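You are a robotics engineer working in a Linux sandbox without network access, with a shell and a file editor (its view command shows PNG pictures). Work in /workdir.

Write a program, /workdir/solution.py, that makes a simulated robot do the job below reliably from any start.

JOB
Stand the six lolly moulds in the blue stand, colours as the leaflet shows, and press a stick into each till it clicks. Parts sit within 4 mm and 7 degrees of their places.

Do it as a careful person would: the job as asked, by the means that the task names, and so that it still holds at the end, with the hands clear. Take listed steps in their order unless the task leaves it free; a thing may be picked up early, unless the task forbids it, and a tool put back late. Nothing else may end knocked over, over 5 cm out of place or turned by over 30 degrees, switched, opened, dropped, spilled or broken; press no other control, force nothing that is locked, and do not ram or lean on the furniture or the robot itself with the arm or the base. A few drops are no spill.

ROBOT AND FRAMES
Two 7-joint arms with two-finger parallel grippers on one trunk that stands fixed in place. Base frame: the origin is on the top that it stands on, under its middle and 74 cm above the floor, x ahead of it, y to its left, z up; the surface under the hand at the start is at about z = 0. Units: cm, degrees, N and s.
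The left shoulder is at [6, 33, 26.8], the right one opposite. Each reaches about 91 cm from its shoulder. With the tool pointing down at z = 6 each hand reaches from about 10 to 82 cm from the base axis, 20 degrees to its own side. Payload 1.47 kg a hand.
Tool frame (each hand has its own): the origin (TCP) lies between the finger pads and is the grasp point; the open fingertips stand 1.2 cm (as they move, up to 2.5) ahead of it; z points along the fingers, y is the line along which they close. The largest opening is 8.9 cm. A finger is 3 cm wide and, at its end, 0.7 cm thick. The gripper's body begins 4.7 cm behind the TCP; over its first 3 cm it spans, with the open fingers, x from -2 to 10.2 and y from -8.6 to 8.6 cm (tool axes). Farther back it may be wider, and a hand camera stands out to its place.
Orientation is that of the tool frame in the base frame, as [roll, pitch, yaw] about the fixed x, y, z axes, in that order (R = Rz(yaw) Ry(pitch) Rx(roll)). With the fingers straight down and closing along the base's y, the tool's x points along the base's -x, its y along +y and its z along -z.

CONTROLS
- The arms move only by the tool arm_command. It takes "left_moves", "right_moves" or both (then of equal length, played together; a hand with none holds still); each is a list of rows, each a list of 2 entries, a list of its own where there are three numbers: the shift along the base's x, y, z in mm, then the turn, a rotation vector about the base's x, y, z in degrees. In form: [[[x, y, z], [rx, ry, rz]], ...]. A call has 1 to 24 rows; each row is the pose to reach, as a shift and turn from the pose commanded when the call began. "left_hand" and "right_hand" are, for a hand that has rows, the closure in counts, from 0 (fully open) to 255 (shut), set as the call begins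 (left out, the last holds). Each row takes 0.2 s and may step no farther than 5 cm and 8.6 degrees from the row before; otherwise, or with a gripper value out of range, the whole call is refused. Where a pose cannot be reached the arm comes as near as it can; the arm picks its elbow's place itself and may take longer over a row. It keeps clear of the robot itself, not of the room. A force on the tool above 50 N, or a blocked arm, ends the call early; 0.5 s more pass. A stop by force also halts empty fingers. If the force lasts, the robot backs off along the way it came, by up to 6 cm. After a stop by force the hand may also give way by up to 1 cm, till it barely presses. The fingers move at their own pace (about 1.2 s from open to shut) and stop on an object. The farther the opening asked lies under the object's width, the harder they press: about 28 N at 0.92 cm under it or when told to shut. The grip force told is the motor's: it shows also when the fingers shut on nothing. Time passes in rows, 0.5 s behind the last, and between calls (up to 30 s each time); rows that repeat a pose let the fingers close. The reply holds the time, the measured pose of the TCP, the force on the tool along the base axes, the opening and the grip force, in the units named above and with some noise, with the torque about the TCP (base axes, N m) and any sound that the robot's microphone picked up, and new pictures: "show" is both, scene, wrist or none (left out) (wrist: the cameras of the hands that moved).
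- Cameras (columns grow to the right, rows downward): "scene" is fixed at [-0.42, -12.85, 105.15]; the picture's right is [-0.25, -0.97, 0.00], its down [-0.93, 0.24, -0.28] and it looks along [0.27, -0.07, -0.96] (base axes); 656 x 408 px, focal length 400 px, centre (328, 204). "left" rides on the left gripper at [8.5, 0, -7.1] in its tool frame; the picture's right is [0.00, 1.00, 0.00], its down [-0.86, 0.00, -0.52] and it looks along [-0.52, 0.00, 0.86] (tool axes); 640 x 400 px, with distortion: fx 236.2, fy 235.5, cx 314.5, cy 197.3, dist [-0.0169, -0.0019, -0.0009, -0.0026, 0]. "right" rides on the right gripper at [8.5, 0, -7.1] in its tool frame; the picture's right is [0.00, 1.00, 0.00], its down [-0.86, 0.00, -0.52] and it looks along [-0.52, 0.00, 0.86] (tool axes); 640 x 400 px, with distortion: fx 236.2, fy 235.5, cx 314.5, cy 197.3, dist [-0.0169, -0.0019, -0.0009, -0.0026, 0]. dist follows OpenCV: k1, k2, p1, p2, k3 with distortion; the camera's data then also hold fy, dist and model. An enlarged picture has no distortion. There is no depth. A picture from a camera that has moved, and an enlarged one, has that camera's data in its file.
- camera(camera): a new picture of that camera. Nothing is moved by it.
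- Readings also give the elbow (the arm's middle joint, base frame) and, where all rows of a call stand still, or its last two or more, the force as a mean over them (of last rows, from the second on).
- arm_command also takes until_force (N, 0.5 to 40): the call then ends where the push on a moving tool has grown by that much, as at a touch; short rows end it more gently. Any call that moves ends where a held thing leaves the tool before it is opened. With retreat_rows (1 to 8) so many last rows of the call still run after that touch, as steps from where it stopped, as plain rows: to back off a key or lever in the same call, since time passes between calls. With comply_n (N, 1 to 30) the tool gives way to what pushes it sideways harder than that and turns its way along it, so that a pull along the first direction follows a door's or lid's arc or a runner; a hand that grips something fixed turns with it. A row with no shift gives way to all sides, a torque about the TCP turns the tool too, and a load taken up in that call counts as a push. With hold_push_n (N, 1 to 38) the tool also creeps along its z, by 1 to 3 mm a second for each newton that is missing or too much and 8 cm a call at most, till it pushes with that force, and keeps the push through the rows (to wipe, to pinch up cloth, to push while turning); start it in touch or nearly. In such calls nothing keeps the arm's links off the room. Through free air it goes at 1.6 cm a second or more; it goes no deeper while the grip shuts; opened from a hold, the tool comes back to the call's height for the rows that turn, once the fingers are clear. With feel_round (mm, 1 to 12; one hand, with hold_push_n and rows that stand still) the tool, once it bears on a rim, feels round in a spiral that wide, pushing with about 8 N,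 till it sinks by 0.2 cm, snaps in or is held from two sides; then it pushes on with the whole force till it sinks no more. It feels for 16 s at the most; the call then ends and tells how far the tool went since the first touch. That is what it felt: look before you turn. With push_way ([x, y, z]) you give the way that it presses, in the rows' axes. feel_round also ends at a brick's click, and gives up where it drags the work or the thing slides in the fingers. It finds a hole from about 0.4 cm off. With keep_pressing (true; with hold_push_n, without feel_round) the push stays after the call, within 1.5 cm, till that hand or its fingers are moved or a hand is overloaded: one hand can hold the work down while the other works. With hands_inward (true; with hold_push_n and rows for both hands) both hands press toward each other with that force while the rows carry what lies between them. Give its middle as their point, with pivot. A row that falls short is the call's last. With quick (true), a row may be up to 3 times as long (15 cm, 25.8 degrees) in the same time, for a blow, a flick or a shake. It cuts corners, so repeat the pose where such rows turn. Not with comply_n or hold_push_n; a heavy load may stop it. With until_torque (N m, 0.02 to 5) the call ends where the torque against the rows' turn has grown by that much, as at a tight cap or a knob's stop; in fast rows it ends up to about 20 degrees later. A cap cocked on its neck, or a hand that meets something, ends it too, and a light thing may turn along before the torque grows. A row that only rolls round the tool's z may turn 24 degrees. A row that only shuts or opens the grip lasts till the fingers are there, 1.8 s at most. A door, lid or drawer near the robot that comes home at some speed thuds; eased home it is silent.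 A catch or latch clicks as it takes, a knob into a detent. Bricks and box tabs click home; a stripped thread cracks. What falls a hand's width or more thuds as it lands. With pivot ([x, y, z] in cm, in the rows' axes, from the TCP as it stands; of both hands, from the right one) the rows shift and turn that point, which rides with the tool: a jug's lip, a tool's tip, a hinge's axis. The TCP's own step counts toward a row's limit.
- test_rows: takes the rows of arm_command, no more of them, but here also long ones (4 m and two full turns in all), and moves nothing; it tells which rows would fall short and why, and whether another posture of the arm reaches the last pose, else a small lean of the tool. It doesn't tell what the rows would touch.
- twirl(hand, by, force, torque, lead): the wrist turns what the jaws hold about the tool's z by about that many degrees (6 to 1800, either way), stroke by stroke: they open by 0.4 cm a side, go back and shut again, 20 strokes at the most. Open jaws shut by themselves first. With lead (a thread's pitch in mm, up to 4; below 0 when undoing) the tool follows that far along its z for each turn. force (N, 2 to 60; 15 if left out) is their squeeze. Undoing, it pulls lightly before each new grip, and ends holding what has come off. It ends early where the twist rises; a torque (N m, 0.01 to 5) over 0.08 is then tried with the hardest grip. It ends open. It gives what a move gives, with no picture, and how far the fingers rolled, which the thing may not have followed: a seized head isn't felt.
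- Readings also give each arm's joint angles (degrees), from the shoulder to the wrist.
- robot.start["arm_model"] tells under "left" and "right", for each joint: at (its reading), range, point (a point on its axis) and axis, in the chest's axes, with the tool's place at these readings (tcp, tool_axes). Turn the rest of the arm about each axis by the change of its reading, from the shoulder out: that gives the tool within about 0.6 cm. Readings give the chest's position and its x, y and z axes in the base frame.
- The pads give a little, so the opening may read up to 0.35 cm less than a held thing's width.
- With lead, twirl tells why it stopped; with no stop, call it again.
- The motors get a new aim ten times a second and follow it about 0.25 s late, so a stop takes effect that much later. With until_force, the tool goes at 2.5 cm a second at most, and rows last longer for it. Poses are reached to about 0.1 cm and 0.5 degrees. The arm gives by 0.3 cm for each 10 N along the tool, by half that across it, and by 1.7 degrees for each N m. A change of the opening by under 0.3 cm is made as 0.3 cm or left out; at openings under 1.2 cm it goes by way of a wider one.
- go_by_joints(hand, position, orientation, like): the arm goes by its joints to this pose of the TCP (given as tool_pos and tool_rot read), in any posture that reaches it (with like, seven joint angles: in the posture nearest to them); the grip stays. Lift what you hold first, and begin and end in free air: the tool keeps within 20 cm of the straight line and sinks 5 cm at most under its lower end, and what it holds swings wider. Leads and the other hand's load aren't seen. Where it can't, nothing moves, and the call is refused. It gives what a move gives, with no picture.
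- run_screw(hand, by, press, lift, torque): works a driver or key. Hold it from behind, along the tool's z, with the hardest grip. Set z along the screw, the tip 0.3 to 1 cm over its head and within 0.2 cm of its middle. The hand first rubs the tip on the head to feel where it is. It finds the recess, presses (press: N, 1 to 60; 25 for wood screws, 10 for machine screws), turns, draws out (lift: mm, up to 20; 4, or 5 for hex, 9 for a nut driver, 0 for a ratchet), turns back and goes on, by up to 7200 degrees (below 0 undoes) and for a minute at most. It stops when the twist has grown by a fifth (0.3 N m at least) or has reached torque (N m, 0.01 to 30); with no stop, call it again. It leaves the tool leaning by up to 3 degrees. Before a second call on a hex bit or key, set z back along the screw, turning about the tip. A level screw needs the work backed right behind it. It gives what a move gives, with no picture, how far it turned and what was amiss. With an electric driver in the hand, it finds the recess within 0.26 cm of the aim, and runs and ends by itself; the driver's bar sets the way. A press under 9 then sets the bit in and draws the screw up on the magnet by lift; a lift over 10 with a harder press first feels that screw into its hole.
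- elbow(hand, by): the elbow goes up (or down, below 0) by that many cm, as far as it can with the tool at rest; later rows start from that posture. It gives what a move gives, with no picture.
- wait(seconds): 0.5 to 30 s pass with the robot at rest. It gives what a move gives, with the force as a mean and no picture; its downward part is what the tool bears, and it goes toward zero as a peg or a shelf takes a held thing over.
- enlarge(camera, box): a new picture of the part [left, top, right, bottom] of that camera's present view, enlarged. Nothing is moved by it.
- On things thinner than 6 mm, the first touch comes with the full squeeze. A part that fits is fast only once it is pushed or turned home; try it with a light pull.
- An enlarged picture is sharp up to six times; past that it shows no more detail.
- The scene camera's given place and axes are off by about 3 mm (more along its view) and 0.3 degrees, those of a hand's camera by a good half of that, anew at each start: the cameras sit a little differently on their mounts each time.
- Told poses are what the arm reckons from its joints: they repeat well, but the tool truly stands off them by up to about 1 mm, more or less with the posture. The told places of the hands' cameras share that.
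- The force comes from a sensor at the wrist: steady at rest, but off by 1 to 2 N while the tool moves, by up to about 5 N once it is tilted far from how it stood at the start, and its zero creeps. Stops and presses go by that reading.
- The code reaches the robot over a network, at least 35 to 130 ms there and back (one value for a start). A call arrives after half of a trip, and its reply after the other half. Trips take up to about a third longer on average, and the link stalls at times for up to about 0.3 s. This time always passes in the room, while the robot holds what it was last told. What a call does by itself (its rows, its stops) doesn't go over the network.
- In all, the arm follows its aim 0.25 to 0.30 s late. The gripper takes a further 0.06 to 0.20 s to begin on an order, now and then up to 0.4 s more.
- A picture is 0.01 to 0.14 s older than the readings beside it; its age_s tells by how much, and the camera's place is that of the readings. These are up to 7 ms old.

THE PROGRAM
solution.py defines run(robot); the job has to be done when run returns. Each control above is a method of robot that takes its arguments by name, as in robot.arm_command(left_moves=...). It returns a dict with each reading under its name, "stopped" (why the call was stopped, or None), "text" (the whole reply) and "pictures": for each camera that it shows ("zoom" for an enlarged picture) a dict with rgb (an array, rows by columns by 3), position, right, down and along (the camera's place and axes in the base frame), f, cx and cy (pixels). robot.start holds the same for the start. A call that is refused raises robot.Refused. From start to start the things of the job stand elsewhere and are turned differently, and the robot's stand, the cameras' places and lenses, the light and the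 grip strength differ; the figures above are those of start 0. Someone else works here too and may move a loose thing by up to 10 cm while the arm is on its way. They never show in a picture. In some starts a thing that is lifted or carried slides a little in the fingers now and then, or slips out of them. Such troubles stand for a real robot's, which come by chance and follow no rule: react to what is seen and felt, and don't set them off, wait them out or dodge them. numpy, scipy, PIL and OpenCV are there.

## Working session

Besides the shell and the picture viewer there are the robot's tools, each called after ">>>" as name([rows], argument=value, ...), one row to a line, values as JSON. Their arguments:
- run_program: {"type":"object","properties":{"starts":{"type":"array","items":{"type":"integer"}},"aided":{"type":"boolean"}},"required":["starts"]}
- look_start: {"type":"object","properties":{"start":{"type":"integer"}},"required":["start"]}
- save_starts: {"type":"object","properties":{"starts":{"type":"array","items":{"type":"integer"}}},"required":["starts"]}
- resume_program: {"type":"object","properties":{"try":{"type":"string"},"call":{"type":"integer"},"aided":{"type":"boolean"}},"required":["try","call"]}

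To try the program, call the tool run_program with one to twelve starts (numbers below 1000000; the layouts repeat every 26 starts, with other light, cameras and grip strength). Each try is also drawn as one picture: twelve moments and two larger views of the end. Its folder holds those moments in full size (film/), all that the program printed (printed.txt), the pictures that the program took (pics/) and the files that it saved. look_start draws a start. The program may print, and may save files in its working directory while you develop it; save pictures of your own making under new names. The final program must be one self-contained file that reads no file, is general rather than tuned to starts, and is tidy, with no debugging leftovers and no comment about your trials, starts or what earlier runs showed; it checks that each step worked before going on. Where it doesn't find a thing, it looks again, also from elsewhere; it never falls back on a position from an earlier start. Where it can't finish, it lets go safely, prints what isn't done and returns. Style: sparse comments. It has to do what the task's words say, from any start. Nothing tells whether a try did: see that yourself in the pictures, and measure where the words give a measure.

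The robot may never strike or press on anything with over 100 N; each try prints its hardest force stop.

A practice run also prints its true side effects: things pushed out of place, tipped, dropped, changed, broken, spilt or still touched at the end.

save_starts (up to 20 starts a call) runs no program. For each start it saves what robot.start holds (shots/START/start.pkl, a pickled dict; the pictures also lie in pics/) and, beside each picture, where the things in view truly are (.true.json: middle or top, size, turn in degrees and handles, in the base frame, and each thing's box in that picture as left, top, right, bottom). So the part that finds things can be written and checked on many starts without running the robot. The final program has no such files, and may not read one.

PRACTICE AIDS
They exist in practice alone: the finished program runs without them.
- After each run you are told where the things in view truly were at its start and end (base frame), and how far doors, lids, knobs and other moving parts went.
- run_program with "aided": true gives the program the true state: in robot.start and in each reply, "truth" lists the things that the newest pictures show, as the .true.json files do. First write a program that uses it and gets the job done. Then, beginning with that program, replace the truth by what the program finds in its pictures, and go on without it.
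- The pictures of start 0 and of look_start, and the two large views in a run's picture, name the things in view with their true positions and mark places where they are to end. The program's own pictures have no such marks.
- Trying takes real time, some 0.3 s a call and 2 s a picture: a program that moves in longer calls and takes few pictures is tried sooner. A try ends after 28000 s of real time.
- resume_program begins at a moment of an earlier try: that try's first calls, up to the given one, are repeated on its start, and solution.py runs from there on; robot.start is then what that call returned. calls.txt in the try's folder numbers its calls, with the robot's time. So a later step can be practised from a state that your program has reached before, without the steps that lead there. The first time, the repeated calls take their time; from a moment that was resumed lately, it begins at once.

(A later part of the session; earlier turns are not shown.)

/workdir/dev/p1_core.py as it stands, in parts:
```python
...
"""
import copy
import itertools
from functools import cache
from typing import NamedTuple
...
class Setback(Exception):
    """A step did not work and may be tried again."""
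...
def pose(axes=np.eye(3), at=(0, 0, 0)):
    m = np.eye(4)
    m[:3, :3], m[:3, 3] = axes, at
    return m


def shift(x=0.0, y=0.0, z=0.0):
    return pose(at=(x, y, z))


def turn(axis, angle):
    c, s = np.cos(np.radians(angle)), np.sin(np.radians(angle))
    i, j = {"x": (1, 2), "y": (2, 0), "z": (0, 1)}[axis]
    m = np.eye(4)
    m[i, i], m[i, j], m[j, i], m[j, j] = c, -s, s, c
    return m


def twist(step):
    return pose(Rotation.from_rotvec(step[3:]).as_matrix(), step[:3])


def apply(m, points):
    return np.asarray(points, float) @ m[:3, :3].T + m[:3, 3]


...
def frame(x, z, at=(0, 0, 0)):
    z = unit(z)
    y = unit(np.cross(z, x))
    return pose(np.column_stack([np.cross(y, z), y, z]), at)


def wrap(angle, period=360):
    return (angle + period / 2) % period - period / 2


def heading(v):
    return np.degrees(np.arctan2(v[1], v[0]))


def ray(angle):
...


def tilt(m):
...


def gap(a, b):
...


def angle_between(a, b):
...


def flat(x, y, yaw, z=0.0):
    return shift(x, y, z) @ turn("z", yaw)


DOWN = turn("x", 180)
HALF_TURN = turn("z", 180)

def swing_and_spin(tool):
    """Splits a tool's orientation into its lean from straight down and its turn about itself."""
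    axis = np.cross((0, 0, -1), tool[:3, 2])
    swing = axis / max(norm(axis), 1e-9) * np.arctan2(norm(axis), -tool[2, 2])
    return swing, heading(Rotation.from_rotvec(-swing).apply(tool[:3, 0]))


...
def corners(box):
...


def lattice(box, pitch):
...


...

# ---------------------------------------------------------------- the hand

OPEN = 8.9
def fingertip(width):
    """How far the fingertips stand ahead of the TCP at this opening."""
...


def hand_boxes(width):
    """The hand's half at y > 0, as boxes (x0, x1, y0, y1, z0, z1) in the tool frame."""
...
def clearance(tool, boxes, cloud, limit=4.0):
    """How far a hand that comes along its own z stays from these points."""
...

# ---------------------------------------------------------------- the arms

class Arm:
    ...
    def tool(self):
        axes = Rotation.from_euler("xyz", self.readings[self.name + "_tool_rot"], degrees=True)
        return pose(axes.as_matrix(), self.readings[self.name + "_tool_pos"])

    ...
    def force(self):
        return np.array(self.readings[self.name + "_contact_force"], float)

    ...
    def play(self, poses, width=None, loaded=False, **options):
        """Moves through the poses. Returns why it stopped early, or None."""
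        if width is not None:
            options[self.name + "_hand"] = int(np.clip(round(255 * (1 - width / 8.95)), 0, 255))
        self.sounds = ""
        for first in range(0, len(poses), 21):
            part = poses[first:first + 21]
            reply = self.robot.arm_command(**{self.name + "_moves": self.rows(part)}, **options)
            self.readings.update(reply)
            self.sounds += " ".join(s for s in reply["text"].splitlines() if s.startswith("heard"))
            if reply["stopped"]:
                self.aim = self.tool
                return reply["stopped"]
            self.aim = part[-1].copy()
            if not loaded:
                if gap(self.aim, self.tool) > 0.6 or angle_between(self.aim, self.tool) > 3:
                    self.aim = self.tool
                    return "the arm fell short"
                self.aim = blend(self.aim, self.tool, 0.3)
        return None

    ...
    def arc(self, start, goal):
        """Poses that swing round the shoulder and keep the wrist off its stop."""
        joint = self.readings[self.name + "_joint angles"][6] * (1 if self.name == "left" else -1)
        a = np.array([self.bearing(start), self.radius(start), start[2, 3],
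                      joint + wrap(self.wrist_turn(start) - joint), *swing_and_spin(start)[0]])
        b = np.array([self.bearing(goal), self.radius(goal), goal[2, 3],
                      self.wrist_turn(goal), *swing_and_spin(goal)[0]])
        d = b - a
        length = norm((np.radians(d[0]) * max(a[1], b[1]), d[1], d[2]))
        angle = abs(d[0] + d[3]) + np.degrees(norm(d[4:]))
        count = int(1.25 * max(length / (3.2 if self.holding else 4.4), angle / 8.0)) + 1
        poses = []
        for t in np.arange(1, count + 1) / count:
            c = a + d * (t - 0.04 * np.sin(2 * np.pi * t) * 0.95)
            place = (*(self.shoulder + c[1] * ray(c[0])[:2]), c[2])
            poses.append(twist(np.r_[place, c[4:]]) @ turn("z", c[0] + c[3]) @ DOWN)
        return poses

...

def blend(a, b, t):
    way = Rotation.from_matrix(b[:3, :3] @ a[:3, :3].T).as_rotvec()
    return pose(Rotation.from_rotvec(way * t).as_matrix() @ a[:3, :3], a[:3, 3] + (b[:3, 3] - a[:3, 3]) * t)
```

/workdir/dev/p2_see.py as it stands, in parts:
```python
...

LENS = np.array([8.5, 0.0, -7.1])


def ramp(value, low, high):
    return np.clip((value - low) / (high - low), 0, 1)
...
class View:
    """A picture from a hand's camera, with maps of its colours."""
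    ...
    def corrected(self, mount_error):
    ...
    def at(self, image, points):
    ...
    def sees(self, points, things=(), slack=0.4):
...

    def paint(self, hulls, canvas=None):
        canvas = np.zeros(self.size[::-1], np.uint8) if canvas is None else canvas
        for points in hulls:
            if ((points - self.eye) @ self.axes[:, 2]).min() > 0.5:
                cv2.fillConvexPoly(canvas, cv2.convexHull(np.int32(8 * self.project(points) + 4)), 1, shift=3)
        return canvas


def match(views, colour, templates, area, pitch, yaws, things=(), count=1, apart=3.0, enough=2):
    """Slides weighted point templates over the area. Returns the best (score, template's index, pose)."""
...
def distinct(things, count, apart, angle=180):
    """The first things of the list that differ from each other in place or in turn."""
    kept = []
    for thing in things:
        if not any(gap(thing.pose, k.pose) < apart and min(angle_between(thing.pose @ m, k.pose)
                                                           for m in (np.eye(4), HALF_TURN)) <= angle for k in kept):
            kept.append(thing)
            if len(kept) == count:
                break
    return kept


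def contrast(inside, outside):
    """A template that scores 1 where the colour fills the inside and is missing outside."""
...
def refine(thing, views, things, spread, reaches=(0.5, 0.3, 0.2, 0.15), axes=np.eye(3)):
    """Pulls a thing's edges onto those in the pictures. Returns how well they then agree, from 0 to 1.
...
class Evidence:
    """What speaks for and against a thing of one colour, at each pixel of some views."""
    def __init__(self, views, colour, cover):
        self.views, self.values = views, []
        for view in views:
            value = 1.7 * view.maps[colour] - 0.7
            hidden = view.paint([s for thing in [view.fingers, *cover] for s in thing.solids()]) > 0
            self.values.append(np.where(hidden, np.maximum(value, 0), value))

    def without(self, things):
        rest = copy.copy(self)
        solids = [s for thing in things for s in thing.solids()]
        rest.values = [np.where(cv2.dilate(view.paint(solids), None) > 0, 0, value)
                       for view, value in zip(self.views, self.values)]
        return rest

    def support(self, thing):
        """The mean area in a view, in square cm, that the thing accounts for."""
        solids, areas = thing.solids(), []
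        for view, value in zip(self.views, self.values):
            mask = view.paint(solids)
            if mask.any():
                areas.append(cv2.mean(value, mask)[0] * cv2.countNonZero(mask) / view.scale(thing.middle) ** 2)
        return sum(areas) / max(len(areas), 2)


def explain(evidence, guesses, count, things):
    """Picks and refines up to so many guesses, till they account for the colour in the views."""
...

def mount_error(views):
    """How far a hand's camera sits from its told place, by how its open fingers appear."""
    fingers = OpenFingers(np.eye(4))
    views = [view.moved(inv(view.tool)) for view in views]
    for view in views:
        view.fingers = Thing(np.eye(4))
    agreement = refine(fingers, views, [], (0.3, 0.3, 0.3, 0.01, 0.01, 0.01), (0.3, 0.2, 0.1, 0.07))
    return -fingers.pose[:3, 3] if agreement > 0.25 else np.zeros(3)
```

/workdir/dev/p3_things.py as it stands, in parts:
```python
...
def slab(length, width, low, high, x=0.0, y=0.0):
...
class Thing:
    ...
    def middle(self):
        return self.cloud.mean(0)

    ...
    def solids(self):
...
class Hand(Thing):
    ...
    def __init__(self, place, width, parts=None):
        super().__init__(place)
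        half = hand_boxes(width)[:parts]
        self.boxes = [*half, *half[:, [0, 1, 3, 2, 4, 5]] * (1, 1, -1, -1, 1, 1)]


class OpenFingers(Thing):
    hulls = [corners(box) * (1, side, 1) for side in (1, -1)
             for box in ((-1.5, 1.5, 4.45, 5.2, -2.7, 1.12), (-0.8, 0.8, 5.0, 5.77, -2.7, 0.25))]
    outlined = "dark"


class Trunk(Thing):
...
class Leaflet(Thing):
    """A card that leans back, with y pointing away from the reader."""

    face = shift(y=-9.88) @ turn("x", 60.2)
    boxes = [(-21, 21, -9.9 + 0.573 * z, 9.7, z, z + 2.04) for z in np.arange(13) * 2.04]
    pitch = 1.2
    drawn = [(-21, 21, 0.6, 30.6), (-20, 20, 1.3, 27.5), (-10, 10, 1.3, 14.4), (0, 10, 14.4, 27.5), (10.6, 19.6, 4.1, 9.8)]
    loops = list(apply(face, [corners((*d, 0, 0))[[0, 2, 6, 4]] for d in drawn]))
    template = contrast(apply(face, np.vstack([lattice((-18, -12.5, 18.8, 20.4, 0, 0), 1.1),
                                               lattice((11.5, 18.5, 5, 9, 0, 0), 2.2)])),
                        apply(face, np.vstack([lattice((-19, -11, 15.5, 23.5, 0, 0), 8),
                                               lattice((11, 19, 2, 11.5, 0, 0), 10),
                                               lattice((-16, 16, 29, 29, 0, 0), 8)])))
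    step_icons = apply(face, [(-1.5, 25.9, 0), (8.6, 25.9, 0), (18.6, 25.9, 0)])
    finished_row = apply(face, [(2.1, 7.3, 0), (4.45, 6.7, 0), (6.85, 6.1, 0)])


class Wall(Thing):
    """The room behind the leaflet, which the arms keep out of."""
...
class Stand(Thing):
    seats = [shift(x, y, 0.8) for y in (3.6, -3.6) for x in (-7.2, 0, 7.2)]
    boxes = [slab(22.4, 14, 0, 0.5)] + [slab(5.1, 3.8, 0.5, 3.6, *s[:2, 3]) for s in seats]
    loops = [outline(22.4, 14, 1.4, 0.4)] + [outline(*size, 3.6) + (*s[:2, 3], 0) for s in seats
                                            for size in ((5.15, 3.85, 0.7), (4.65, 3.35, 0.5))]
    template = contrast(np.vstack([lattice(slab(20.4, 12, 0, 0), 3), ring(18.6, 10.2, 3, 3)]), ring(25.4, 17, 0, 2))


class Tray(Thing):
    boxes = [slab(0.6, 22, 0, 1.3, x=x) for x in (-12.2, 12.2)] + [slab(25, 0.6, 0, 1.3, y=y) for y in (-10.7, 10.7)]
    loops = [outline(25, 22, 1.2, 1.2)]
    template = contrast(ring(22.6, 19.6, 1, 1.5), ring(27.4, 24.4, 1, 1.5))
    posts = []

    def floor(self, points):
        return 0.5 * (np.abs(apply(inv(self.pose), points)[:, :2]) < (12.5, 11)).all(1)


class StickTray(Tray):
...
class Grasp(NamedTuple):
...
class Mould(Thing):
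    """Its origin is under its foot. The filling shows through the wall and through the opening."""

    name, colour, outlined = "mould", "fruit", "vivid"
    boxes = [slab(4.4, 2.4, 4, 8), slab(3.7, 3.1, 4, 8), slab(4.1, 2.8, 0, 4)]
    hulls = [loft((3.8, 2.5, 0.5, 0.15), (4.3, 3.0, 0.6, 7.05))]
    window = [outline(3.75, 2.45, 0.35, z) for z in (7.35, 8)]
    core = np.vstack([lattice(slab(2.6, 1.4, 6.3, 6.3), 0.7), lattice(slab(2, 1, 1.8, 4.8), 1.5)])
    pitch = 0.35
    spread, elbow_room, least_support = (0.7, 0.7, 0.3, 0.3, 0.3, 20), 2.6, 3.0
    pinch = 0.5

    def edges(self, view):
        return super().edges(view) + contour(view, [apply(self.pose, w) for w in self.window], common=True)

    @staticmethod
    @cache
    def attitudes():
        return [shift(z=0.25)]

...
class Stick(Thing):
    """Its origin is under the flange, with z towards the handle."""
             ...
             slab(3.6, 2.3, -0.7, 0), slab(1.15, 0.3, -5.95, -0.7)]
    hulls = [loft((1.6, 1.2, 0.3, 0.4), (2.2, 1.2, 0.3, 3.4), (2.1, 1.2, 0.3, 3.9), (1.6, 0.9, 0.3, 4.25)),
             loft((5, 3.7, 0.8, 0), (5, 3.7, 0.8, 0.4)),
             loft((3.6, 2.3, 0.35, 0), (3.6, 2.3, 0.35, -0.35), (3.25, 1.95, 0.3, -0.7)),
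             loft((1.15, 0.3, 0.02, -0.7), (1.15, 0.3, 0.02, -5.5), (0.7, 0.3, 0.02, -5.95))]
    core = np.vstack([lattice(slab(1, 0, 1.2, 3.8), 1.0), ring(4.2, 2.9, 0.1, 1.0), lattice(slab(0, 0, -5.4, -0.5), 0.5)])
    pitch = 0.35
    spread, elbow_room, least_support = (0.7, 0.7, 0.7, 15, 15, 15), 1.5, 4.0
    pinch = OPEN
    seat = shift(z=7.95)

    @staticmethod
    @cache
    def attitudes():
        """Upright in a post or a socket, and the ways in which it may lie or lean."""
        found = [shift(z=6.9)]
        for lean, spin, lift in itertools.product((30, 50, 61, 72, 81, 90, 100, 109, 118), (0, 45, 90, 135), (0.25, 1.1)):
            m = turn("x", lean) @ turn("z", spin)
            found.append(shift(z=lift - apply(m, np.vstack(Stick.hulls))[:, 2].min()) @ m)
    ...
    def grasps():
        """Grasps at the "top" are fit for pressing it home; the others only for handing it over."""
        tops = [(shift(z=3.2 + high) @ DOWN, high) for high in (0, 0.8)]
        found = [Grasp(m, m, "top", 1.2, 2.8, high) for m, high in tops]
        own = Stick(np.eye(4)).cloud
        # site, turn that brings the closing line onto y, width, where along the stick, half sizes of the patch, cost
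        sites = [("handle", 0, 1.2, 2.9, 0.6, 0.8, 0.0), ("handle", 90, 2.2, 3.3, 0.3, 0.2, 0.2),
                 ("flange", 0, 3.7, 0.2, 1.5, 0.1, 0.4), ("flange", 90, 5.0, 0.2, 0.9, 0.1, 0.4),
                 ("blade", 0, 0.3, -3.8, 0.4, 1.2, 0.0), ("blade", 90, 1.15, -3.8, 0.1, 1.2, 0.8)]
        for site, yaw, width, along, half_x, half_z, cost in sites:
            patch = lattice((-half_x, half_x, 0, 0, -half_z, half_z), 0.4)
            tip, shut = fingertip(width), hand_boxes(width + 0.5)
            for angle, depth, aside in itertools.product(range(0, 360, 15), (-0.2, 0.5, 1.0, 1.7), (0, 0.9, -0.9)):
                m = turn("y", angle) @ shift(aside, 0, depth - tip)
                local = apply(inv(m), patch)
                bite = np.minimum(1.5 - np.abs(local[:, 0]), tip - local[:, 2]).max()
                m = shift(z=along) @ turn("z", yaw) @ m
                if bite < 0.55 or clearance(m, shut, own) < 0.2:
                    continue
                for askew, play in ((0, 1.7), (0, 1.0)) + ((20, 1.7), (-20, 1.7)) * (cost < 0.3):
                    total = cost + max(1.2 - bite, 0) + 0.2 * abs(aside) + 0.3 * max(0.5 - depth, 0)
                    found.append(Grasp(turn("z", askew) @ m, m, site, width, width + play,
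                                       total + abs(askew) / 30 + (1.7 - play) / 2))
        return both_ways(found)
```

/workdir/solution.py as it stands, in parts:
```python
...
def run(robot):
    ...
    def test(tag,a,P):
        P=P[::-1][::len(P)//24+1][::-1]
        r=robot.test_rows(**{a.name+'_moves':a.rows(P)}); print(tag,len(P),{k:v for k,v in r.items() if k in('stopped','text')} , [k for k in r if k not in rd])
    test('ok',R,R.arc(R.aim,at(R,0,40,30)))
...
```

```bash
cd /workdir && python - <<'EOF'
s=open('dev/p1_core.py').read()
i=s.index('# ---------------------------------------------------------------- the arms')
head=s[:i]
head=head.replace('import copy\nimport itertools','import copy\nimport heapq\nimport itertools')
head=head.replace('''def flat(x, y''','''def blend(a, b, t):
    way = Rotation.from_matrix(b[:3, :3] @ a[:3, :3].T).as_rotvec()
    return pose(Rotation.from_rotvec(way * t).as_matrix() @ a[:3, :3], a[:3, 3] + (b[:3, 3] - a[:3, 3]) * t)


def straight(start, goal, step=3.5):
    count = int(np.ceil(max(gap(start, goal) / step, angle_between(start, goal) / 7.5) - 0.02))
    return [blend(start, goal, k / count) for k in range(1, count + 1)]


def flat(x, y''')
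head=head.replace('''def swing_and_spin(tool):''','''def nearer_flip(m, other):
    """The pose of a thing that looks the same after a half turn, whichever way is nearer the other."""
    return min(m, m @ HALF_TURN, key=lambda option: angle_between(option, other))


def swing_and_spin(tool):''')
head=head.replace('''# ---------------------------------------------------------------- the hand
''','''def cheapest(options, surcharge):
    """Yields the options of a (cost, option) list by total cost, working out only the surcharges needed."""
    heap = [(cost, n, False, option) for n, (cost, option) in enumerate(options)]
    heapq.heapify(heap)
    while heap:
        cost, n, complete, option = heapq.heappop(heap)
        if complete:
            yield option
        elif (more := surcharge(option)) < np.inf:
            heapq.heappush(heap, (cost + more, n, True, option))


# ---------------------------------------------------------------- the hand
''')
open('dev/p1_core.py','w').write(head.rstrip()+'\n')

s=open('dev/p2_see.py').read()
s=s.replace('LENS = np.array([8.5, 0.0, -7.1])\n\n\n','').replace('parts=6','parts=7')
s=s.replace('''        if not any(gap(thing.pose, k.pose) < apart and min(angle_between(thing.pose @ m, k.pose)
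                                                           for m in (np.eye(4), HALF_TURN)) <= angle for k in kept):
''','''        if not any(gap(thing.pose, k.pose) < apart and angle_between(nearer_flip(thing.pose, k.pose), k.pose) < angle
                   for k in kept):
''')
s=s.replace('''    def paint(self, hulls, canvas=None):
        canvas = np.zeros(self.size[::-1], np.uint8) if canvas is None else canvas
        for points in hulls:
''','''    def paint(self, things):
        canvas = np.zeros(self.size[::-1], np.uint8)
        for points in (solid for thing in things for solid in thing.solids()):
''')
s=s.replace("view.paint([s for thing in [view.fingers, *cover] for s in thing.solids()])","view.paint([view.fingers, *cover])")
s=s.replace('''        solids = [s for thing in things for s in thing.solids()]
        rest.values = [np.where(cv2.dilate(view.paint(solids), None)''','''        rest.values = [np.where(cv2.dilate(view.paint(things), None)''')
s=s.replace('''        solids, areas = thing.solids(), []
        for view, value in zip(self.views, self.values):
            mask = view.paint(solids)
''','''        areas = []
        for view, value in zip(self.views, self.values):
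            mask = view.paint([thing])
''')
s=s.replace('''        return sum(areas) / max(len(areas), 2)
''','''        return sum(areas) / max(len(areas), min(len(self.views), 2))

    def left_over(self, region):
        """The largest area of the colour that any view shows in this region, thin fringes aside."""
        areas = []
        for view, value in zip(self.views, self.values):
            scale = view.scale(region.middle)
            fringe = np.ones((int(0.4 * scale) + 1,) * 2, np.uint8)
            mask = cv2.morphologyEx(view.paint([region]) * (value > 0.5), cv2.MORPH_OPEN, fringe)
            areas.append(cv2.countNonZero(mask) / scale ** 2)
        return max(areas)
''')
s=s.replace('''def mount_error(views):''','''def hue(views, points):
    """The angle of the colour at these points: it grows from red through orange to yellow."""
    return heading(sum(view.at(view.chroma, points)[view.sees(points)].sum(0) for view in views))


def mount_error(views):''')
open('dev/p2_see.py','w').write(s)

s=open('dev/p3_things.py').read()
s=s.replace("        return self.cloud.mean(0)","        return apply(self.pose, np.reshape(self.boxes, (-1, 3, 2)).mean((0, 2)))")
s=s.replace("boxes = [(-21, 21, -9.9 + 0.573 * z, 9.7, z, z + 2.04) for z in np.arange(13) * 2.04]","boxes = [(-21.7, 21.7, 0.573 * z - 10.3, 9.7, z, z + 2.1) for z in np.arange(13) * 2.1]")
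s=s.replace('''    face = shift(y=-9.88)''','''    colour = "cool"
    face = shift(y=-9.88)''')
s=s.replace('''    seats = [shift(x, y, 0.8)''','''    colour = "blue"
    seats = [shift(x, y, 0.8)''')
s=s.replace('''class Tray(Thing):
''','''class Tray(Thing):
    colour = "pale"
''')
s=s.replace('''    pinch = 0.5
''','''    seat, pinch = np.eye(4), 0.5

    def hue(self, views):
        return hue(views, apply(self.pose, lattice(slab(1.6, 0.8, 7.3, 7.3), 0.4)))
''').replace('''    pinch = OPEN
    seat = shift(z=7.95)
''','''    seat, pinch = shift(z=7.95), OPEN
''')
s=s.replace('''                    total = cost + max(1.2 - bite, 0) + 0.2 * abs(aside) + 0.3 * max(0.5 - depth, 0)
                    found.append(Grasp(turn("z", askew) @ m, m, site, width, width + play,
                                       total + abs(askew) / 30 + (1.7 - play) / 2))
''','''                    if clearance(turn("z", askew) @ m, hand_boxes(width + play), own) > 0.25:
                        total = cost + max(1.2 - bite, 0) + 0.2 * abs(aside) + 0.3 * max(0.5 - depth, 0)
                        total += abs(askew) / 30 + (1.7 - play) / 2
                        found.append(Grasp(turn("z", askew) @ m, m, site, width, width + play, total))
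''')
s=s.replace('''        half = hand_boxes(width)[:parts]''','''        half = hand_boxes(round(width, 1))[:parts]''')
s=s.replace('''class OpenFingers(Thing):''','''class Region(Thing):
    def __init__(self, middle, size, height):
        super().__init__(shift(*middle[:2]))
        self.boxes = [slab(size, size, 0, height)]


class OpenFingers(Thing):''')
open('dev/p3_things.py','w').write(s)
EOF
cat > dev/p4_scene.py <<'EOF'


# ---------------------------------------------------------------- the table as known

TABLE = (4, 80, -85, 65)


def around(points, margin):
    points = np.reshape(points, (-1, 3))
    return np.column_stack([points.min(0) - margin, points.max(0) + margin])[:2].ravel()


def locate(kind, views, area, things, last=None):
    """Finds the leaflet, the stand or a tray in the area. Returns None if it isn't there."""
    yaws = range(0, 360 if kind is Leaflet else 180, 4)
    score, _, place = match(views, kind.colour, [kind.template], area, 0.8, yaws)[0]
    guesses = [kind(place)] * (score > 0.25) + ([kind(last.pose)] if last else [])
    for guess in guesses:
        cover = things + [guess] * (kind is not Leaflet)
        guess.agreement = refine(guess, views, cover, (1.5, 1.5, 0.1, 0.15, 0.15, 5), (1.0, 0.6, 0.3, 0.15))
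    best = max(guesses, key=lambda g: g.agreement, default=None)
    if best is None or best.agreement < 0.2:
        return None
    if last:
        best.pose = nearer_flip(best.pose, last.pose)
    return best


class Scene:
    def __init__(self):
        self.fixed = [Trunk(np.eye(4))]
        self.leaflet = self.stand = self.hues = None
        self.trays = {}
        self.loose = {Mould: [], Stick: []}
        self.done = {Mould: set(), Stick: set()}

    def seat(self, kind, k):
        return self.stand.pose @ Stand.seats[k] @ kind.seat

    def seated(self):
        return [kind(self.seat(kind, k)) for kind, seats in self.done.items() for k in seats]

    def things(self, *skip):
        found = self.fixed + [self.stand, *self.trays.values()] + self.loose[Mould] + self.loose[Stick] + self.seated()
        return [thing for thing in found if thing and thing not in skip]

    def floor(self, points):
        return max((tray.floor(points).max() for tray in self.trays.values()), default=0.0)

    def find_fixtures(self, views):
        if not self.leaflet and (leaflet := locate(Leaflet, views, TABLE, [])):
            self.leaflet = leaflet
            self.fixed += [leaflet, Wall(leaflet.pose)]
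        if self.leaflet and not self.stand and (stand := locate(Stand, views, TABLE, self.fixed)):
            stand.pose = nearer_flip(stand.pose, self.leaflet.pose)
            self.stand = stand
        return self.stand is not None

    def follow_stand(self, views, cover=()):
        things = self.things(self.stand) + list(cover)
        stand = locate(Stand, views, around(self.stand.pose[:3, 3], 14), things, self.stand)
        self.stand = stand or self.stand
        return stand is not None

    def follow_tray(self, kind, views, spots):
        last = self.trays.get(kind)
        middle = last.pose[:3, 3] if last else np.median(spots, axis=0)
        if sum(view.sees(middle[None])[0] for view in views) >= min(len(views), 2):
            tray = locate(Tray if kind is Mould else StickTray, views, around(middle, 13), self.things(last), last)
            if tray:
                self.trays[kind] = tray

    def spots(self, kind, views):
        """Places where wide views show the colour of this kind of part."""
        blobs = [contrast(lattice(slab(1, 1, z, z + 1), 0.5), []) for z in (1.5, 6.5)]
        found = match(views, kind.colour, blobs, TABLE, 0.6, [0], self.fixed + self.seated(), count=12)
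        return [place[:3, 3] for score, _, place in found if score > 0.3]

    def find_parts(self, kind, views, area):
        """Lists the loose parts of this kind in the area anew."""
        def inside(part):
            return area[0] < part.pose[0, 3] < area[1] and area[2] < part.pose[1, 3] < area[3]

        self.loose[kind] = [part for part in self.loose[kind] if not inside(part)]
        things, attitudes = self.things(), kind.attitudes()
        templates = [contrast(apply(m, kind.core), []) for m in attitudes]
        yaws = range(0, 360, 10) if kind is Stick else range(0, 180, 30)
        hits = match(views, kind.colour, templates, area, 0.45, yaws, self.cover(), count=8, apart=2.5)
        hits = [kind(place @ attitudes[index]) for score, index, place in hits[:6000] if score > 0.1]
        guesses = [kind(m) for m in self.niches(kind)]
        for seed in distinct(hits, 12, 2.5):
            guesses += distinct((h for h in hits if norm((h.pose - seed.pose)[:2, 3]) < 2), 12, 1.2, 22)
        wanted = 6 - len(self.done[kind]) - len(self.loose[kind])
        found = explain(self.evidence(kind, views), list(filter(inside, guesses)), wanted, things)
        for part in found:
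            part.shade = part.hue(views) if kind is Mould else None
        self.loose[kind] += found

    def niches(self, kind):
        """Where a part may stand upright: in a socket, a mould or a post."""
        places = [self.seat(kind, k) for k in range(6) if k not in self.done[kind]]
        if kind is Stick and Stick in self.trays:
            places += [self.trays[Stick].pose @ flat(*post, yaw, 6.9) for post in StickTray.posts for yaw in (0, 20, -20)]
        return places

    def cover(self):
        return [t for t in self.things(*self.loose[Mould], *self.loose[Stick]) if not isinstance(t, (Wall, Trunk))]

    def evidence(self, kind, views, *skip):
        """The colour of this kind that the known things, but those skipped, don't account for."""
        known = [t for t in self.things(*skip) if isinstance(t, (kind, Leaflet))]
        return Evidence(views, kind.colour, self.cover() + self.loose[Mould if kind is Stick else Stick]).without(known)

    def flavour(self, shade):
        return int(np.abs(self.hues - shade).argmin())

    def follow_part(self, part, view):
        """Refines a part and its neighbours in a close view. Tells whether they are all as expected."""
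        kind = type(part)
        for tray in self.trays.values():
            if tray.posts and gap(tray.pose, part.pose) < 18:
                self.follow_tray(Stick, [view], None)
        for other in self.loose[kind]:
            if gap(other.pose, part.pose) < 14:
                moved = copy.copy(other)
                spread = np.multiply(kind.spread, 0.4)
                if refine(moved, [view], self.things(other), spread, (0.5, 0.3, 0.15, 0.1)) > 0.22:
                    other.pose = moved.pose
                elif other is part:
                    return False
        return (self.evidence(kind, [view], part).support(part) > kind.least_support / 2
                and self.evidence(kind, [view]).left_over(Region(part.middle, 11, 7)) < 2.5
                and (kind is Stick or self.flavour(part.hue([view])) == self.flavour(part.shade)))
EOF
cat > dev/p5_arm.py <<'EOF'


# ---------------------------------------------------------------- the arms

LENS = frame((0, 1, 0), (-0.517, 0, 0.856), (8.5, 0, -7.1))


def viewpoint(target, distance, yaw, lean):
    """The tool's pose whose camera looks back at the target from this side."""
    eye = target + distance * (np.sin(np.radians(lean)) * ray(yaw) + (0, 0, np.cos(np.radians(lean))))
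    return pose(at=eye) @ turn("z", yaw) @ turn("y", lean - 17) @ DOWN @ pose(at=-LENS[:3, 3])


class Arm:
    def __init__(self, robot, name, readings):
        self.robot, self.name, self.readings = robot, name, readings
        self.side = 1 if name == "left" else -1
        self.shoulder = np.array(robot.start["arm_model"][name]["point"][0][:2], float)
        self.aim = self.tool
        self.mount_error = np.zeros(3)
        self.part = self.grasp = self.in_hand = None
        self.parked = False
        self.sounds = ""

    @property
    def tool(self):
        axes = Rotation.from_euler("xyz", self.readings[self.name + "_tool_rot"], degrees=True)
        return pose(axes.as_matrix(), self.readings[self.name + "_tool_pos"])

    @property
    def width(self):
        return self.readings[self.name + "_width"]

    def bearing(self, m):
        return heading(m[:2, 3] - self.shoulder)

    def radius(self, m):
        return norm(m[:2, 3] - self.shoulder)

    def wrist_turn(self, tool):
        """The last joint's approximate angle from its middle at this pose."""
        return wrap(swing_and_spin(tool)[1] - self.bearing(tool))

    def strain(self, tool):
        """A cost for poses near the limits of the arm's reach and of its wrist."""
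        wrist = self.radius(tool @ shift(z=-22))
        if not 14 < wrist < 64 or abs(self.wrist_turn(tool)) > 162:
            return np.inf
        return max(wrist - 54, 19 - wrist, 0) / 5 + (self.wrist_turn(tool) / 170) ** 4

    def polar(self, bearing, radius, height, lean=0, yaw=0):
        return flat(*(self.shoulder + radius * ray(bearing)[:2]), bearing + yaw, height) @ turn("y", -lean) @ DOWN

    def arc(self, start, goal, pull=0):
        """Poses that swing round the shoulder and keep the wrist off its stop."""
        joint = self.readings[self.name + "_joint angles"][6] * self.side
        a, b = (np.array([self.bearing(m), self.radius(m), m[2, 3], self.wrist_turn(m), *swing_and_spin(m)[0]])
                for m in (start, goal))
        a[3] = joint + wrap(a[3] - joint)
        d = b - a
        length = norm((np.radians(d[0]) * max(a[1], b[1]), abs(d[1]) + 3 * pull, d[2]))
        angle = abs(d[0] + d[3]) + np.degrees(norm(d[4:]))
        count = int(1.25 * max(length / (3.2 if self.part else 4.4), angle / 8.0)) + 1
        poses = []
        for t in np.arange(1, count + 1) / count:
            c = a + d * (t - 0.038 * np.sin(2 * np.pi * t))
            place = (*(self.shoulder + (c[1] - pull * np.sin(np.pi * t)) * ray(c[0])[:2]), c[2])
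            poses.append(twist(np.r_[place, c[4:]]) @ turn("z", c[0] + c[3]) @ DOWN)
        return poses

    def moves(self, poses):
        return {self.name + "_moves": [
            [(10 * (m[:3, 3] - self.aim[:3, 3])).tolist(),
             Rotation.from_matrix(m[:3, :3] @ self.aim[:3, :3].T).as_rotvec(degrees=True).tolist()] for m in poses]}

    def reaches(self, poses):
        some = poses[::-1][::len(poses) // 24 + 1][::-1]
        return "fall short" not in self.robot.test_rows(**self.moves(some))["text"]

    def play(self, poses, width=None, loaded=False, **options):
        """Moves through the poses. Returns why it stopped early, or None."""
        if width is not None:
            options[self.name + "_hand"] = int(np.clip(round(255 * (1 - width / 8.95)), 0, 255))
        self.sounds, self.parked = "", False
        for first in range(0, len(poses), 21):
            part = poses[first:first + 21]
            reply = self.robot.arm_command(**self.moves(part), **options)
            self.readings.update(reply)
            self.sounds += " ".join(s for s in reply["text"].splitlines() if s.startswith("heard"))
            short = not loaded and (gap(part[-1], self.tool) > 0.6 or angle_between(part[-1], self.tool) > 3)
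            if reply["stopped"] or short:
                self.aim = self.tool
                return reply["stopped"] or "the arm fell short"
            self.aim = part[-1] if loaded else blend(part[-1], self.tool, 0.3)
        return None

    def follow(self, poses, **options):
        if reason := self.play(poses, **options):
            raise Setback(reason)

    def line(self, goal, step=3.5, **options):
        return self.play(straight(self.aim, goal, step), **options)

    def grip(self, width):
        self.play([self.aim], width=width, loaded=True)

    def holds(self):
        return (self.part is not None and self.readings[self.name + "_finger_force"] > 4
                and self.width > 0.7 * self.grasp.width)

    def load(self):
        """The held part where it is now."""
        if self.part:
            self.part.pose = self.tool @ self.in_hand
        return [self.part] if self.part else []

    def bulk(self, width):
        boxes = hand_boxes(max(width, self.width))
        if self.part:
            points = apply(self.in_hand, np.vstack(self.part.hulls))
            low, high = points.min(0), points.max(0)
            boxes = np.vstack([boxes, (low[0], high[0], 0, max(high[1], -low[1]), low[2], high[2])])
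        return boxes

    def look(self, points=None):
        lens = self.robot.start["pictures"][self.name]
        size = np.array(lens["rgb"].shape[1::-1])
        low, high = (0, 0), size
        if points is not None:
            local = apply(inv(self.tool @ LENS), points)
            uv = lens["f"] * local[:, :2] / np.maximum(local[:, 2:], 1) + (lens["cx"], lens["cy"])
            low = np.clip(uv.min(0), 0, size - 110)
            high = np.clip(uv.max(0), low + 110, size)
        reply = self.robot.enlarge(camera=self.name, box=[int(v) for v in (*low, *high)])
        return View(reply["pictures"]["zoom"], self.tool, self.width).corrected(self.mount_error)
EOF
cat > dev/p6_job.py <<'EOF'


# ---------------------------------------------------------------- the job

# bearing, radius, height, lean and yaw of the tool for a look across the table
FIRST_LOOKS = {"left": [(-45, 30, 40, 12, 15), (-45, 34, 38, 52, 0)],
               "right": [(-40, 34, 39, 15, 30), (0, 34, 39, 50, 0), (35, 40, 39, 50, -10), (45, 40, 39, 15, -35)]}
FURTHER_LOOKS = {"left": [(-20, 22, 40, 25, 40), (-60, 30, 40, 0, -60)],
                 "right": [(-75, 30, 39, 25, 0), (-20, 30, 39, 0, 110), (20, 26, 39, 30, 0), (60, 34, 39, 0, -120)]}


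def crowding(room):
    """The cost of so little room beside the hand."""
    return np.inf if room < -0.3 else 2 * max(0.8 - room, 0) + 10 * max(0.3 - room, 0)


class Job:
    def __init__(self, robot):
        readings = dict(robot.start)
        self.arms = [Arm(robot, name, readings) for name in ("left", "right")]
        self.scene = Scene()
        self.steps = [(kind, k) for kind in (Mould, Stick) for k in range(6)]
        self.flavours = {}
        self.stale = set()
        self.leads = {Mould: [], Stick: []}
        self.misses = []

    def other(self, arm):
        return self.arms[arm is self.arms[0]]

    def todo(self):
        return [(kind, k) for kind, k in self.steps if k not in self.scene.done[kind]]

    # ---- getting about

    def obstacles(self, *skip):
        return np.vstack([thing.cloud for thing in self.scene.things(*skip)])

    def route(self, arm, goal, width=0.0, onward=()):
        """A clear way to the goal from which the arm can also go onward, or None."""
        other = self.other(arm)
        cloud = np.vstack([self.obstacles()] + [t.cloud for t in [Hand(other.tool, other.width), *other.load()]])
        boxes = arm.bulk(width)
        first, last = (clearance(m, boxes, cloud) for m in (arm.aim, goal))
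        if last < 0.3:
            return None
        refusals = 0
        for height, pull in ((0, 0), (20, 0), (26, 0), (26, 8), (33, 0), (33, 8), (40, 0), (40, 16)):
            a, b = (shift(z=max(height - m[2, 3], 0)) @ m for m in (arm.aim, goal))
            path = straight(arm.aim, a) + arm.arc(a, b, pull) + straight(b, goal)
            if all(clearance(m, boxes, cloud) > min(2.5, first - 0.3 + gap(m, arm.aim) / 5, last - 0.3 + gap(m, goal) / 5)
                   for m in path):
                if arm.reaches(path + list(onward)):
                    return path
                if (refusals := refusals + 1) == 2:
                    break
        return None

    def travel(self, arm, goals, width=None):
        """Goes to the first of the goals that there is a way to, and tells whether there was one."""
        for goal in goals:
            if path := self.route(arm, goal, width or 0.0):
                arm.follow(path, width=width)
                return True
        return False

    def park(self, arm):
        if not arm.parked:
            bearings = (25, 0, -15, -35) if arm.side > 0 else (-35, -60, -10)
            arm.parked = self.travel(arm, (arm.polar(b, 22 if arm.side > 0 else 30, 39) for b in bearings))

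    # ---- looking

    def sweep(self, looks):
        views = {}
        for arm in self.arms:
            views[arm] = [arm.look() for look in looks[arm.name] if self.travel(arm, [arm.polar(*look)], OPEN)]
            if arm.side > 0:
                arm.parked = self.travel(arm, [arm.polar(-15, 20, 40)])
        return views

    def survey(self):
        for arm in self.arms:
            high = shift(z=max(38 - arm.aim[2, 3], 0)) @ arm.aim
            near = pose(high[:3, :3], arm.polar(arm.bearing(high), 28, high[2, 3])[:3, 3])
            arm.play(straight(arm.aim, high) + straight(high, near), width=OPEN)
        views = []
        for arm, own in self.sweep(FIRST_LOOKS).items():
            arm.mount_error = mount_error(own or [arm.look()])
            views += [view.corrected(arm.mount_error) for view in own]
        if not self.scene.find_fixtures(views):
            views += sum(self.sweep(FURTHER_LOOKS).values(), [])
            if not self.scene.find_fixtures(views):
                raise Setback("the leaflet or the stand is not to be seen")
        self.read_leaflet()
        for kind in (Mould, Stick):
            self.leads[kind] = self.scene.spots(kind, views)
            self.search(kind)
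        if len(self.scene.loose[Mould]) < 6:
            raise Setback("not all the moulds are to be seen")
        self.scene.hues = np.sort([m.shade for m in self.scene.loose[Mould]]).reshape(3, 2).mean(1)

    def read_leaflet(self):
        """Learns which colour each step sets and which column it ends in."""
        leaflet, arm = self.scene.leaflet, self.arms[1]
        spots = apply(leaflet.pose, np.vstack([Leaflet.step_icons, Leaflet.finished_row]))
        for aside, radius in ((0, 32), (15, 28), (-15, 28), (0, 22)):
            if not self.travel(arm, [arm.polar(arm.bearing(leaflet.pose) + aside, radius, 38, 50, -aside)], OPEN):
                continue
            view = arm.look(apply(leaflet.pose, Leaflet.loops[0]))
            clear = refine(leaflet, [view], [], (0.5, 0.5, 0.2, 0.5, 0.5, 1.5), (0.6, 0.4, 0.3)) > 0.3
            spots = apply(leaflet.pose, np.vstack([Leaflet.step_icons, Leaflet.finished_row]))
            if clear and view.sees(spots).all():
                hues = np.reshape([hue([view], spot + lattice(slab(0.5, 0.5, 0, 0), 0.25)) for spot in spots], (2, 3))
                if np.diff(np.sort(hues)).min() > 10 and np.abs(np.diff(np.sort(hues), axis=0)).max() < 20:
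                    by_step, by_column = hues.argsort().argsort().tolist()
                    self.flavours = {k: by_column[k % 3] for k in range(6)}
                    self.steps[:6] = [(Mould, by_column.index(f) + row) for f in by_step for row in (0, 3)]
                    return
        raise Setback("the leaflet cannot be read")

    def look_around(self, area, sides):
        """Close views of an area from several sides."""
        box = corners((*area, 1, 8))
        middle = box.mean(0)
        arm = min(self.arms, key=lambda a: a.radius(pose(at=middle)) + 18 * (a.side > 0))
        self.park(self.other(arm))
        if arm.wrist_turn(arm.aim) > 0:
            sides = sides[::-1]
        views = []
        for yaw, lean in sides:
            goals = (viewpoint(middle, distance, arm.bearing(pose(at=middle)) + yaw + d, slant)
                     for distance, d, slant in ((34, 0, lean), (38, 25, lean), (38, -25, lean), (38, 0, -lean / 2 - 5)))
            if self.travel(arm, (goal for goal in goals if arm.strain(goal) < np.inf), OPEN):
                views.append(arm.look(box))
        if not views:
            raise Setback("there is no way to look at that place")
        return views

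    def search(self, kind):
        """Finds the parts of a kind that aren't in place yet, starting where they were last seen."""
        scene = self.scene
        spots = [part.middle for part in scene.loose[kind]] + self.leads[kind]
        sides = [(-70, 22), (0, 0), (70, 22)] if kind is Mould else [(-120, 26), (0, 0), (0, 26), (120, 26)]
        for looks in (FIRST_LOOKS, FURTHER_LOOKS, None):
            while spots:
                group = [spots[0]]
                for _ in range(3):
                    group = [s for s in spots if norm((s - np.mean(group, 0))[:2]) < 24]
                spots = [s for s in spots if not any(s is g for g in group)]
                area = around(group, 7)
                views = self.look_around(area, sides)
                if all(view.sees(scene.stand.pose[None, :3, 3])[0] for view in views):
                    scene.follow_stand(views)
                scene.follow_tray(kind, views, group)
                scene.find_parts(kind, views, area + (-5, 5, -5, 5))
                if len(scene.loose[kind]) + len(scene.done[kind]) == 6 and all(
                        any(norm((s - p.middle)[:2]) < 6 for p in scene.loose[kind]) for s in spots[:0]):
                    spots = []
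            if looks is None or len(scene.loose[kind]) + len(scene.done[kind]) == 6:
                break
            spots = scene.spots(kind, sum(self.sweep(looks).values(), []))
        self.leads[kind] = []
        self.stale.discard(kind)

    def fit_held(self, arm, views, cover=()):
        """Measures how the part sits in the hand."""
        if not arm.holds():
            raise Setback(f"the {arm.part.name} slipped out of the hand")
        part, = arm.load()
        things = self.scene.things() + list(cover)
        evidence = Evidence(views, part.colour, cover)
        spread = (0.6, 0.12, 0.6) + ((1.5, 12, 2) if arm.grasp.site == "top" else (8, 15, 8))
        pivot = shift(z=1.3)
        slides = [pivot @ turn("y", a) @ inv(pivot) @ shift(x, 0, z)
                  for a, x, z in itertools.product((0, 20, -20, 45, -45), (0, 1, -1), (0, 1.2))]
        for group in (slides[:1], slides):
            guesses = [type(part)(arm.tool @ slide @ arm.in_hand) for slide in group]
            for guess in guesses:
                guess.agreement = refine(guess, views, things, spread, (0.6, 0.35, 0.2, 0.1, 0.07), arm.tool[:3, :3])
            best = max(guesses, key=lambda g: g.agreement * evidence.support(g))
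            if best.agreement > 0.33:
                break
        if best.agreement < 0.2 or evidence.support(best) < 1.5:
            raise Setback(f"the {part.name} is not to be seen in the hand")
        arm.in_hand = inv(arm.tool) @ best.pose
        arm.load()

    def look_at_hand(self, arm):
        self.fit_held(arm, [arm.look(corners((*around(arm.load()[0].cloud, 2), *np.percentile(arm.part.cloud[:, 2], (0, 100)))))])

    # ---- picking up

    def pick_options(self, parts, seat):
        """Yields (arm, part, grasp) for taking one of the parts, best first."""
        scene, options, clouds = self.scene, [], {}
        for part in parts:
            cloud = self.obstacles(part)
            clouds[part] = cloud[norm(cloud[:, :2] - part.middle[:2], axis=1) < 32]
            raised = np.vstack([part.cloud[::5] + (0, 0, z) for z in (1, 2, 3.5, 5)])
            buried = sum(other.distance(raised).min() < -0.1 for other in scene.loose[type(part)] if other is not part)
            for grasp in part.grasps():
                if part.pose[2, :3] @ grasp.pose[:3, 2] < -0.76:
                    tool = part.pose @ grasp.pose
                    cost = grasp.cost + (180 - tilt(tool)) / 25 + 4 * buried + 3 * (grasp.site != "top")
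                    cost += 1.5 * sum(gap(tool, m) < 1.5 and angle_between(tool, m) < 25 for m in self.misses)
                    for arm in self.arms:
                        direct = arm.radius(seat) < 62
                        options.append((cost + 0.3 * arm.parked + 4 * (not direct), (arm, part, grasp)))

        def surcharge(option):
            arm, part, grasp = option
            tool = part.pose @ grasp.pose
            strain = arm.strain(tool)
            return strain + crowding(self.room(part, grasp, clouds[part])) if strain < np.inf else strain

        for arm, part, grasp in cheapest(options, surcharge):
            if grasp.site == "top" or next(takes(grasp.settled, grasp.width, False), None):
                yield arm, part, grasp

    def room(self, part, grasp, cloud):
        tool = part.pose @ grasp.pose
        lowest = np.vstack([corners(box) for w in (grasp.width, grasp.opening) for box in hand_boxes(w)[:2]])
        lowest = apply(tool, np.vstack([lowest, lowest * (1, -1, 1)]))
        above = lowest[:, 2].min() - self.scene.floor(lowest)
        return min(clearance(tool, hand_boxes(grasp.opening), cloud, 1.0), 3 * above - 0.1)

    def pick(self, parts, seat):
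        for arm, part, grasp in itertools.islice(self.pick_options(parts, seat), 12):
            self.park(self.other(arm))
            tool = part.pose @ grasp.pose
            hovers = (tool @ shift(z=-back) for back in (8, 12))
            if path := next(filter(None, (self.route(arm, m, grasp.opening, [tool]) for m in hovers)), None):
                break
            self.misses.append(tool)
        else:
            raise Setback("no way to take the next part was found")
        arm.follow(path, width=grasp.opening)
        if not self.scene.follow_part(part, arm.look(Region(part.middle, 15, 8).solids()[0])):
            raise Setback(f"the {part.name} no longer lies as it did")
        cloud = self.obstacles(part)
        alike = [(g.cost + angle_between(g.pose, grasp.pose) / 30, g) for g in part.grasps()
                 if g.site == grasp.site and g.pose[:3, 2] @ grasp.pose[:3, 2] > 0.95
                 and g.pose[:3, 0] @ grasp.pose[:3, 0] > 0.9]
        grasp = next(cheapest(alike, lambda g: crowding(self.room(part, g, cloud))), None)
        if grasp is None:
            self.misses.append(tool)
            raise Setback(f"there is no room for the fingers at the {part.name}")
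        tool = part.pose @ grasp.pose
        self.close_on(arm, part, grasp, gap(arm.aim, tool))
        self.scene.loose[type(part)].remove(part)
        up = shift(z=13 - part.cloud[:, 2].min()) @ arm.aim
        first = shift(z=1.5) @ arm.aim
        arm.follow(straight(arm.aim, first, 0.5) + straight(first, up, 1.5))
        return arm

    def close_on(self, arm, part, grasp, back):
        tool = part.pose @ grasp.pose
        ready = tool @ shift(z=-back)
        arm.follow(straight(arm.aim, ready, 1.0) + [ready], width=grasp.opening)
        if arm.line(tool, 0.5, until_force=6):
            if gap(arm.tool, tool) < 0.4:
                arm.line(arm.aim @ shift(z=-0.15))
            else:
                self.misses.append(tool)
                arm.line(ready)
                raise Setback(f"the fingers met something on their way to the {part.name}")
        arm.grip(grasp.width - part.pinch)
        arm.part, arm.grasp, arm.in_hand = part, grasp, inv(arm.tool) @ tool @ inv(grasp.settled)
        if not arm.holds() or arm.width > grasp.width + 0.4:
            self.misses.append(tool)
            self.release(arm, back)
            raise Setback(f"the fingers missed the {part.name}")

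    def release(self, arm, back):
        arm.grip(max(arm.grasp.opening, arm.width + 1.2))
        arm.part = None
        first = arm.aim @ shift(z=-3)
        arm.play(straight(arm.aim, first, 1.0) + straight(first, arm.aim @ shift(z=-back)))

    # ---- from hand to hand

    def meetings(self, giver, grasp):
        """Yields poses of the held stick in which both hands reach it, leaning towards each other."""
        taker, cloud = self.other(giver), self.obstacles()
        hands = {giver: inv(giver.in_hand), taker: grasp.pose}
        left, right = (hands[arm] for arm in self.arms)
        own = frame(right[:3, 2] - left[:3, 2], right[:3, 2] + left[:3, 2], (left[:3, 3] + right[:3, 3]) / 2)
        options = []
        for x, y, z, yaw in itertools.product((24, 31, 38), (-14, -7, 0, 7, 14), (15, 22), (0, 20, -20, 40, -40)):
            place = frame(ray(90 + yaw), (0, 0, -1), (x, y, z)) @ inv(own)
            cost = abs(x - 31) / 20 + abs(y) / 20 + (z - 15) / 15 + abs(yaw) / 50
            cost += max(24 - norm((x, y) - self.scene.stand.pose[:2, 3]), 0) / 6
            options.append((cost + sum(2 * arm.strain(place @ hand) for arm, hand in hands.items()), place))

        def surcharge(place):
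            rooms = (clearance(place @ hands[giver], giver.bulk(6.0), cloud),
                     clearance(place @ hands[taker], hand_boxes(grasp.opening), cloud))
            return 0 if min(rooms) > 3 else np.inf

        return cheapest([o for o in options if o[0] < np.inf], surcharge)

    def hand_over(self, giver, to_top):
        taker, part = self.other(giver), giver.part
        self.park(taker)
        grasps = itertools.islice(takes(inv(giver.in_hand), giver.width, to_top), 24)
        plans = [(n / 6 + rank + self.plan_cost(giver, grasp, place), grasp, place) for n, grasp in enumerate(grasps)
                 for rank, place in enumerate(itertools.islice(self.meetings(giver, grasp), 2))]
        for _, grasp, place in sorted(plans, key=lambda p: p[0])[:10]:
            if self.travel(giver, [place @ inv(giver.in_hand)]):
                tool = giver.load()[0].pose @ grasp.pose
                if path := self.route(taker, tool @ shift(z=-9), grasp.opening, [tool]):
                    break
        else:
            raise Setback("no way to hand the stick over was found")
        taker.follow(path, width=grasp.opening)
        view = taker.look(corners((*around(part.cloud, 2), *np.percentile(part.cloud[:, 2], (0, 100)))))
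        self.fit_held(giver, [view], [Hand(giver.tool, giver.width)])
        if clearance(part.pose @ grasp.pose, hand_boxes(grasp.opening), Hand(giver.tool, giver.width).cloud) < 0.2 \
                or gap(part.pose @ grasp.pose, tool) > 2.5:
            return giver
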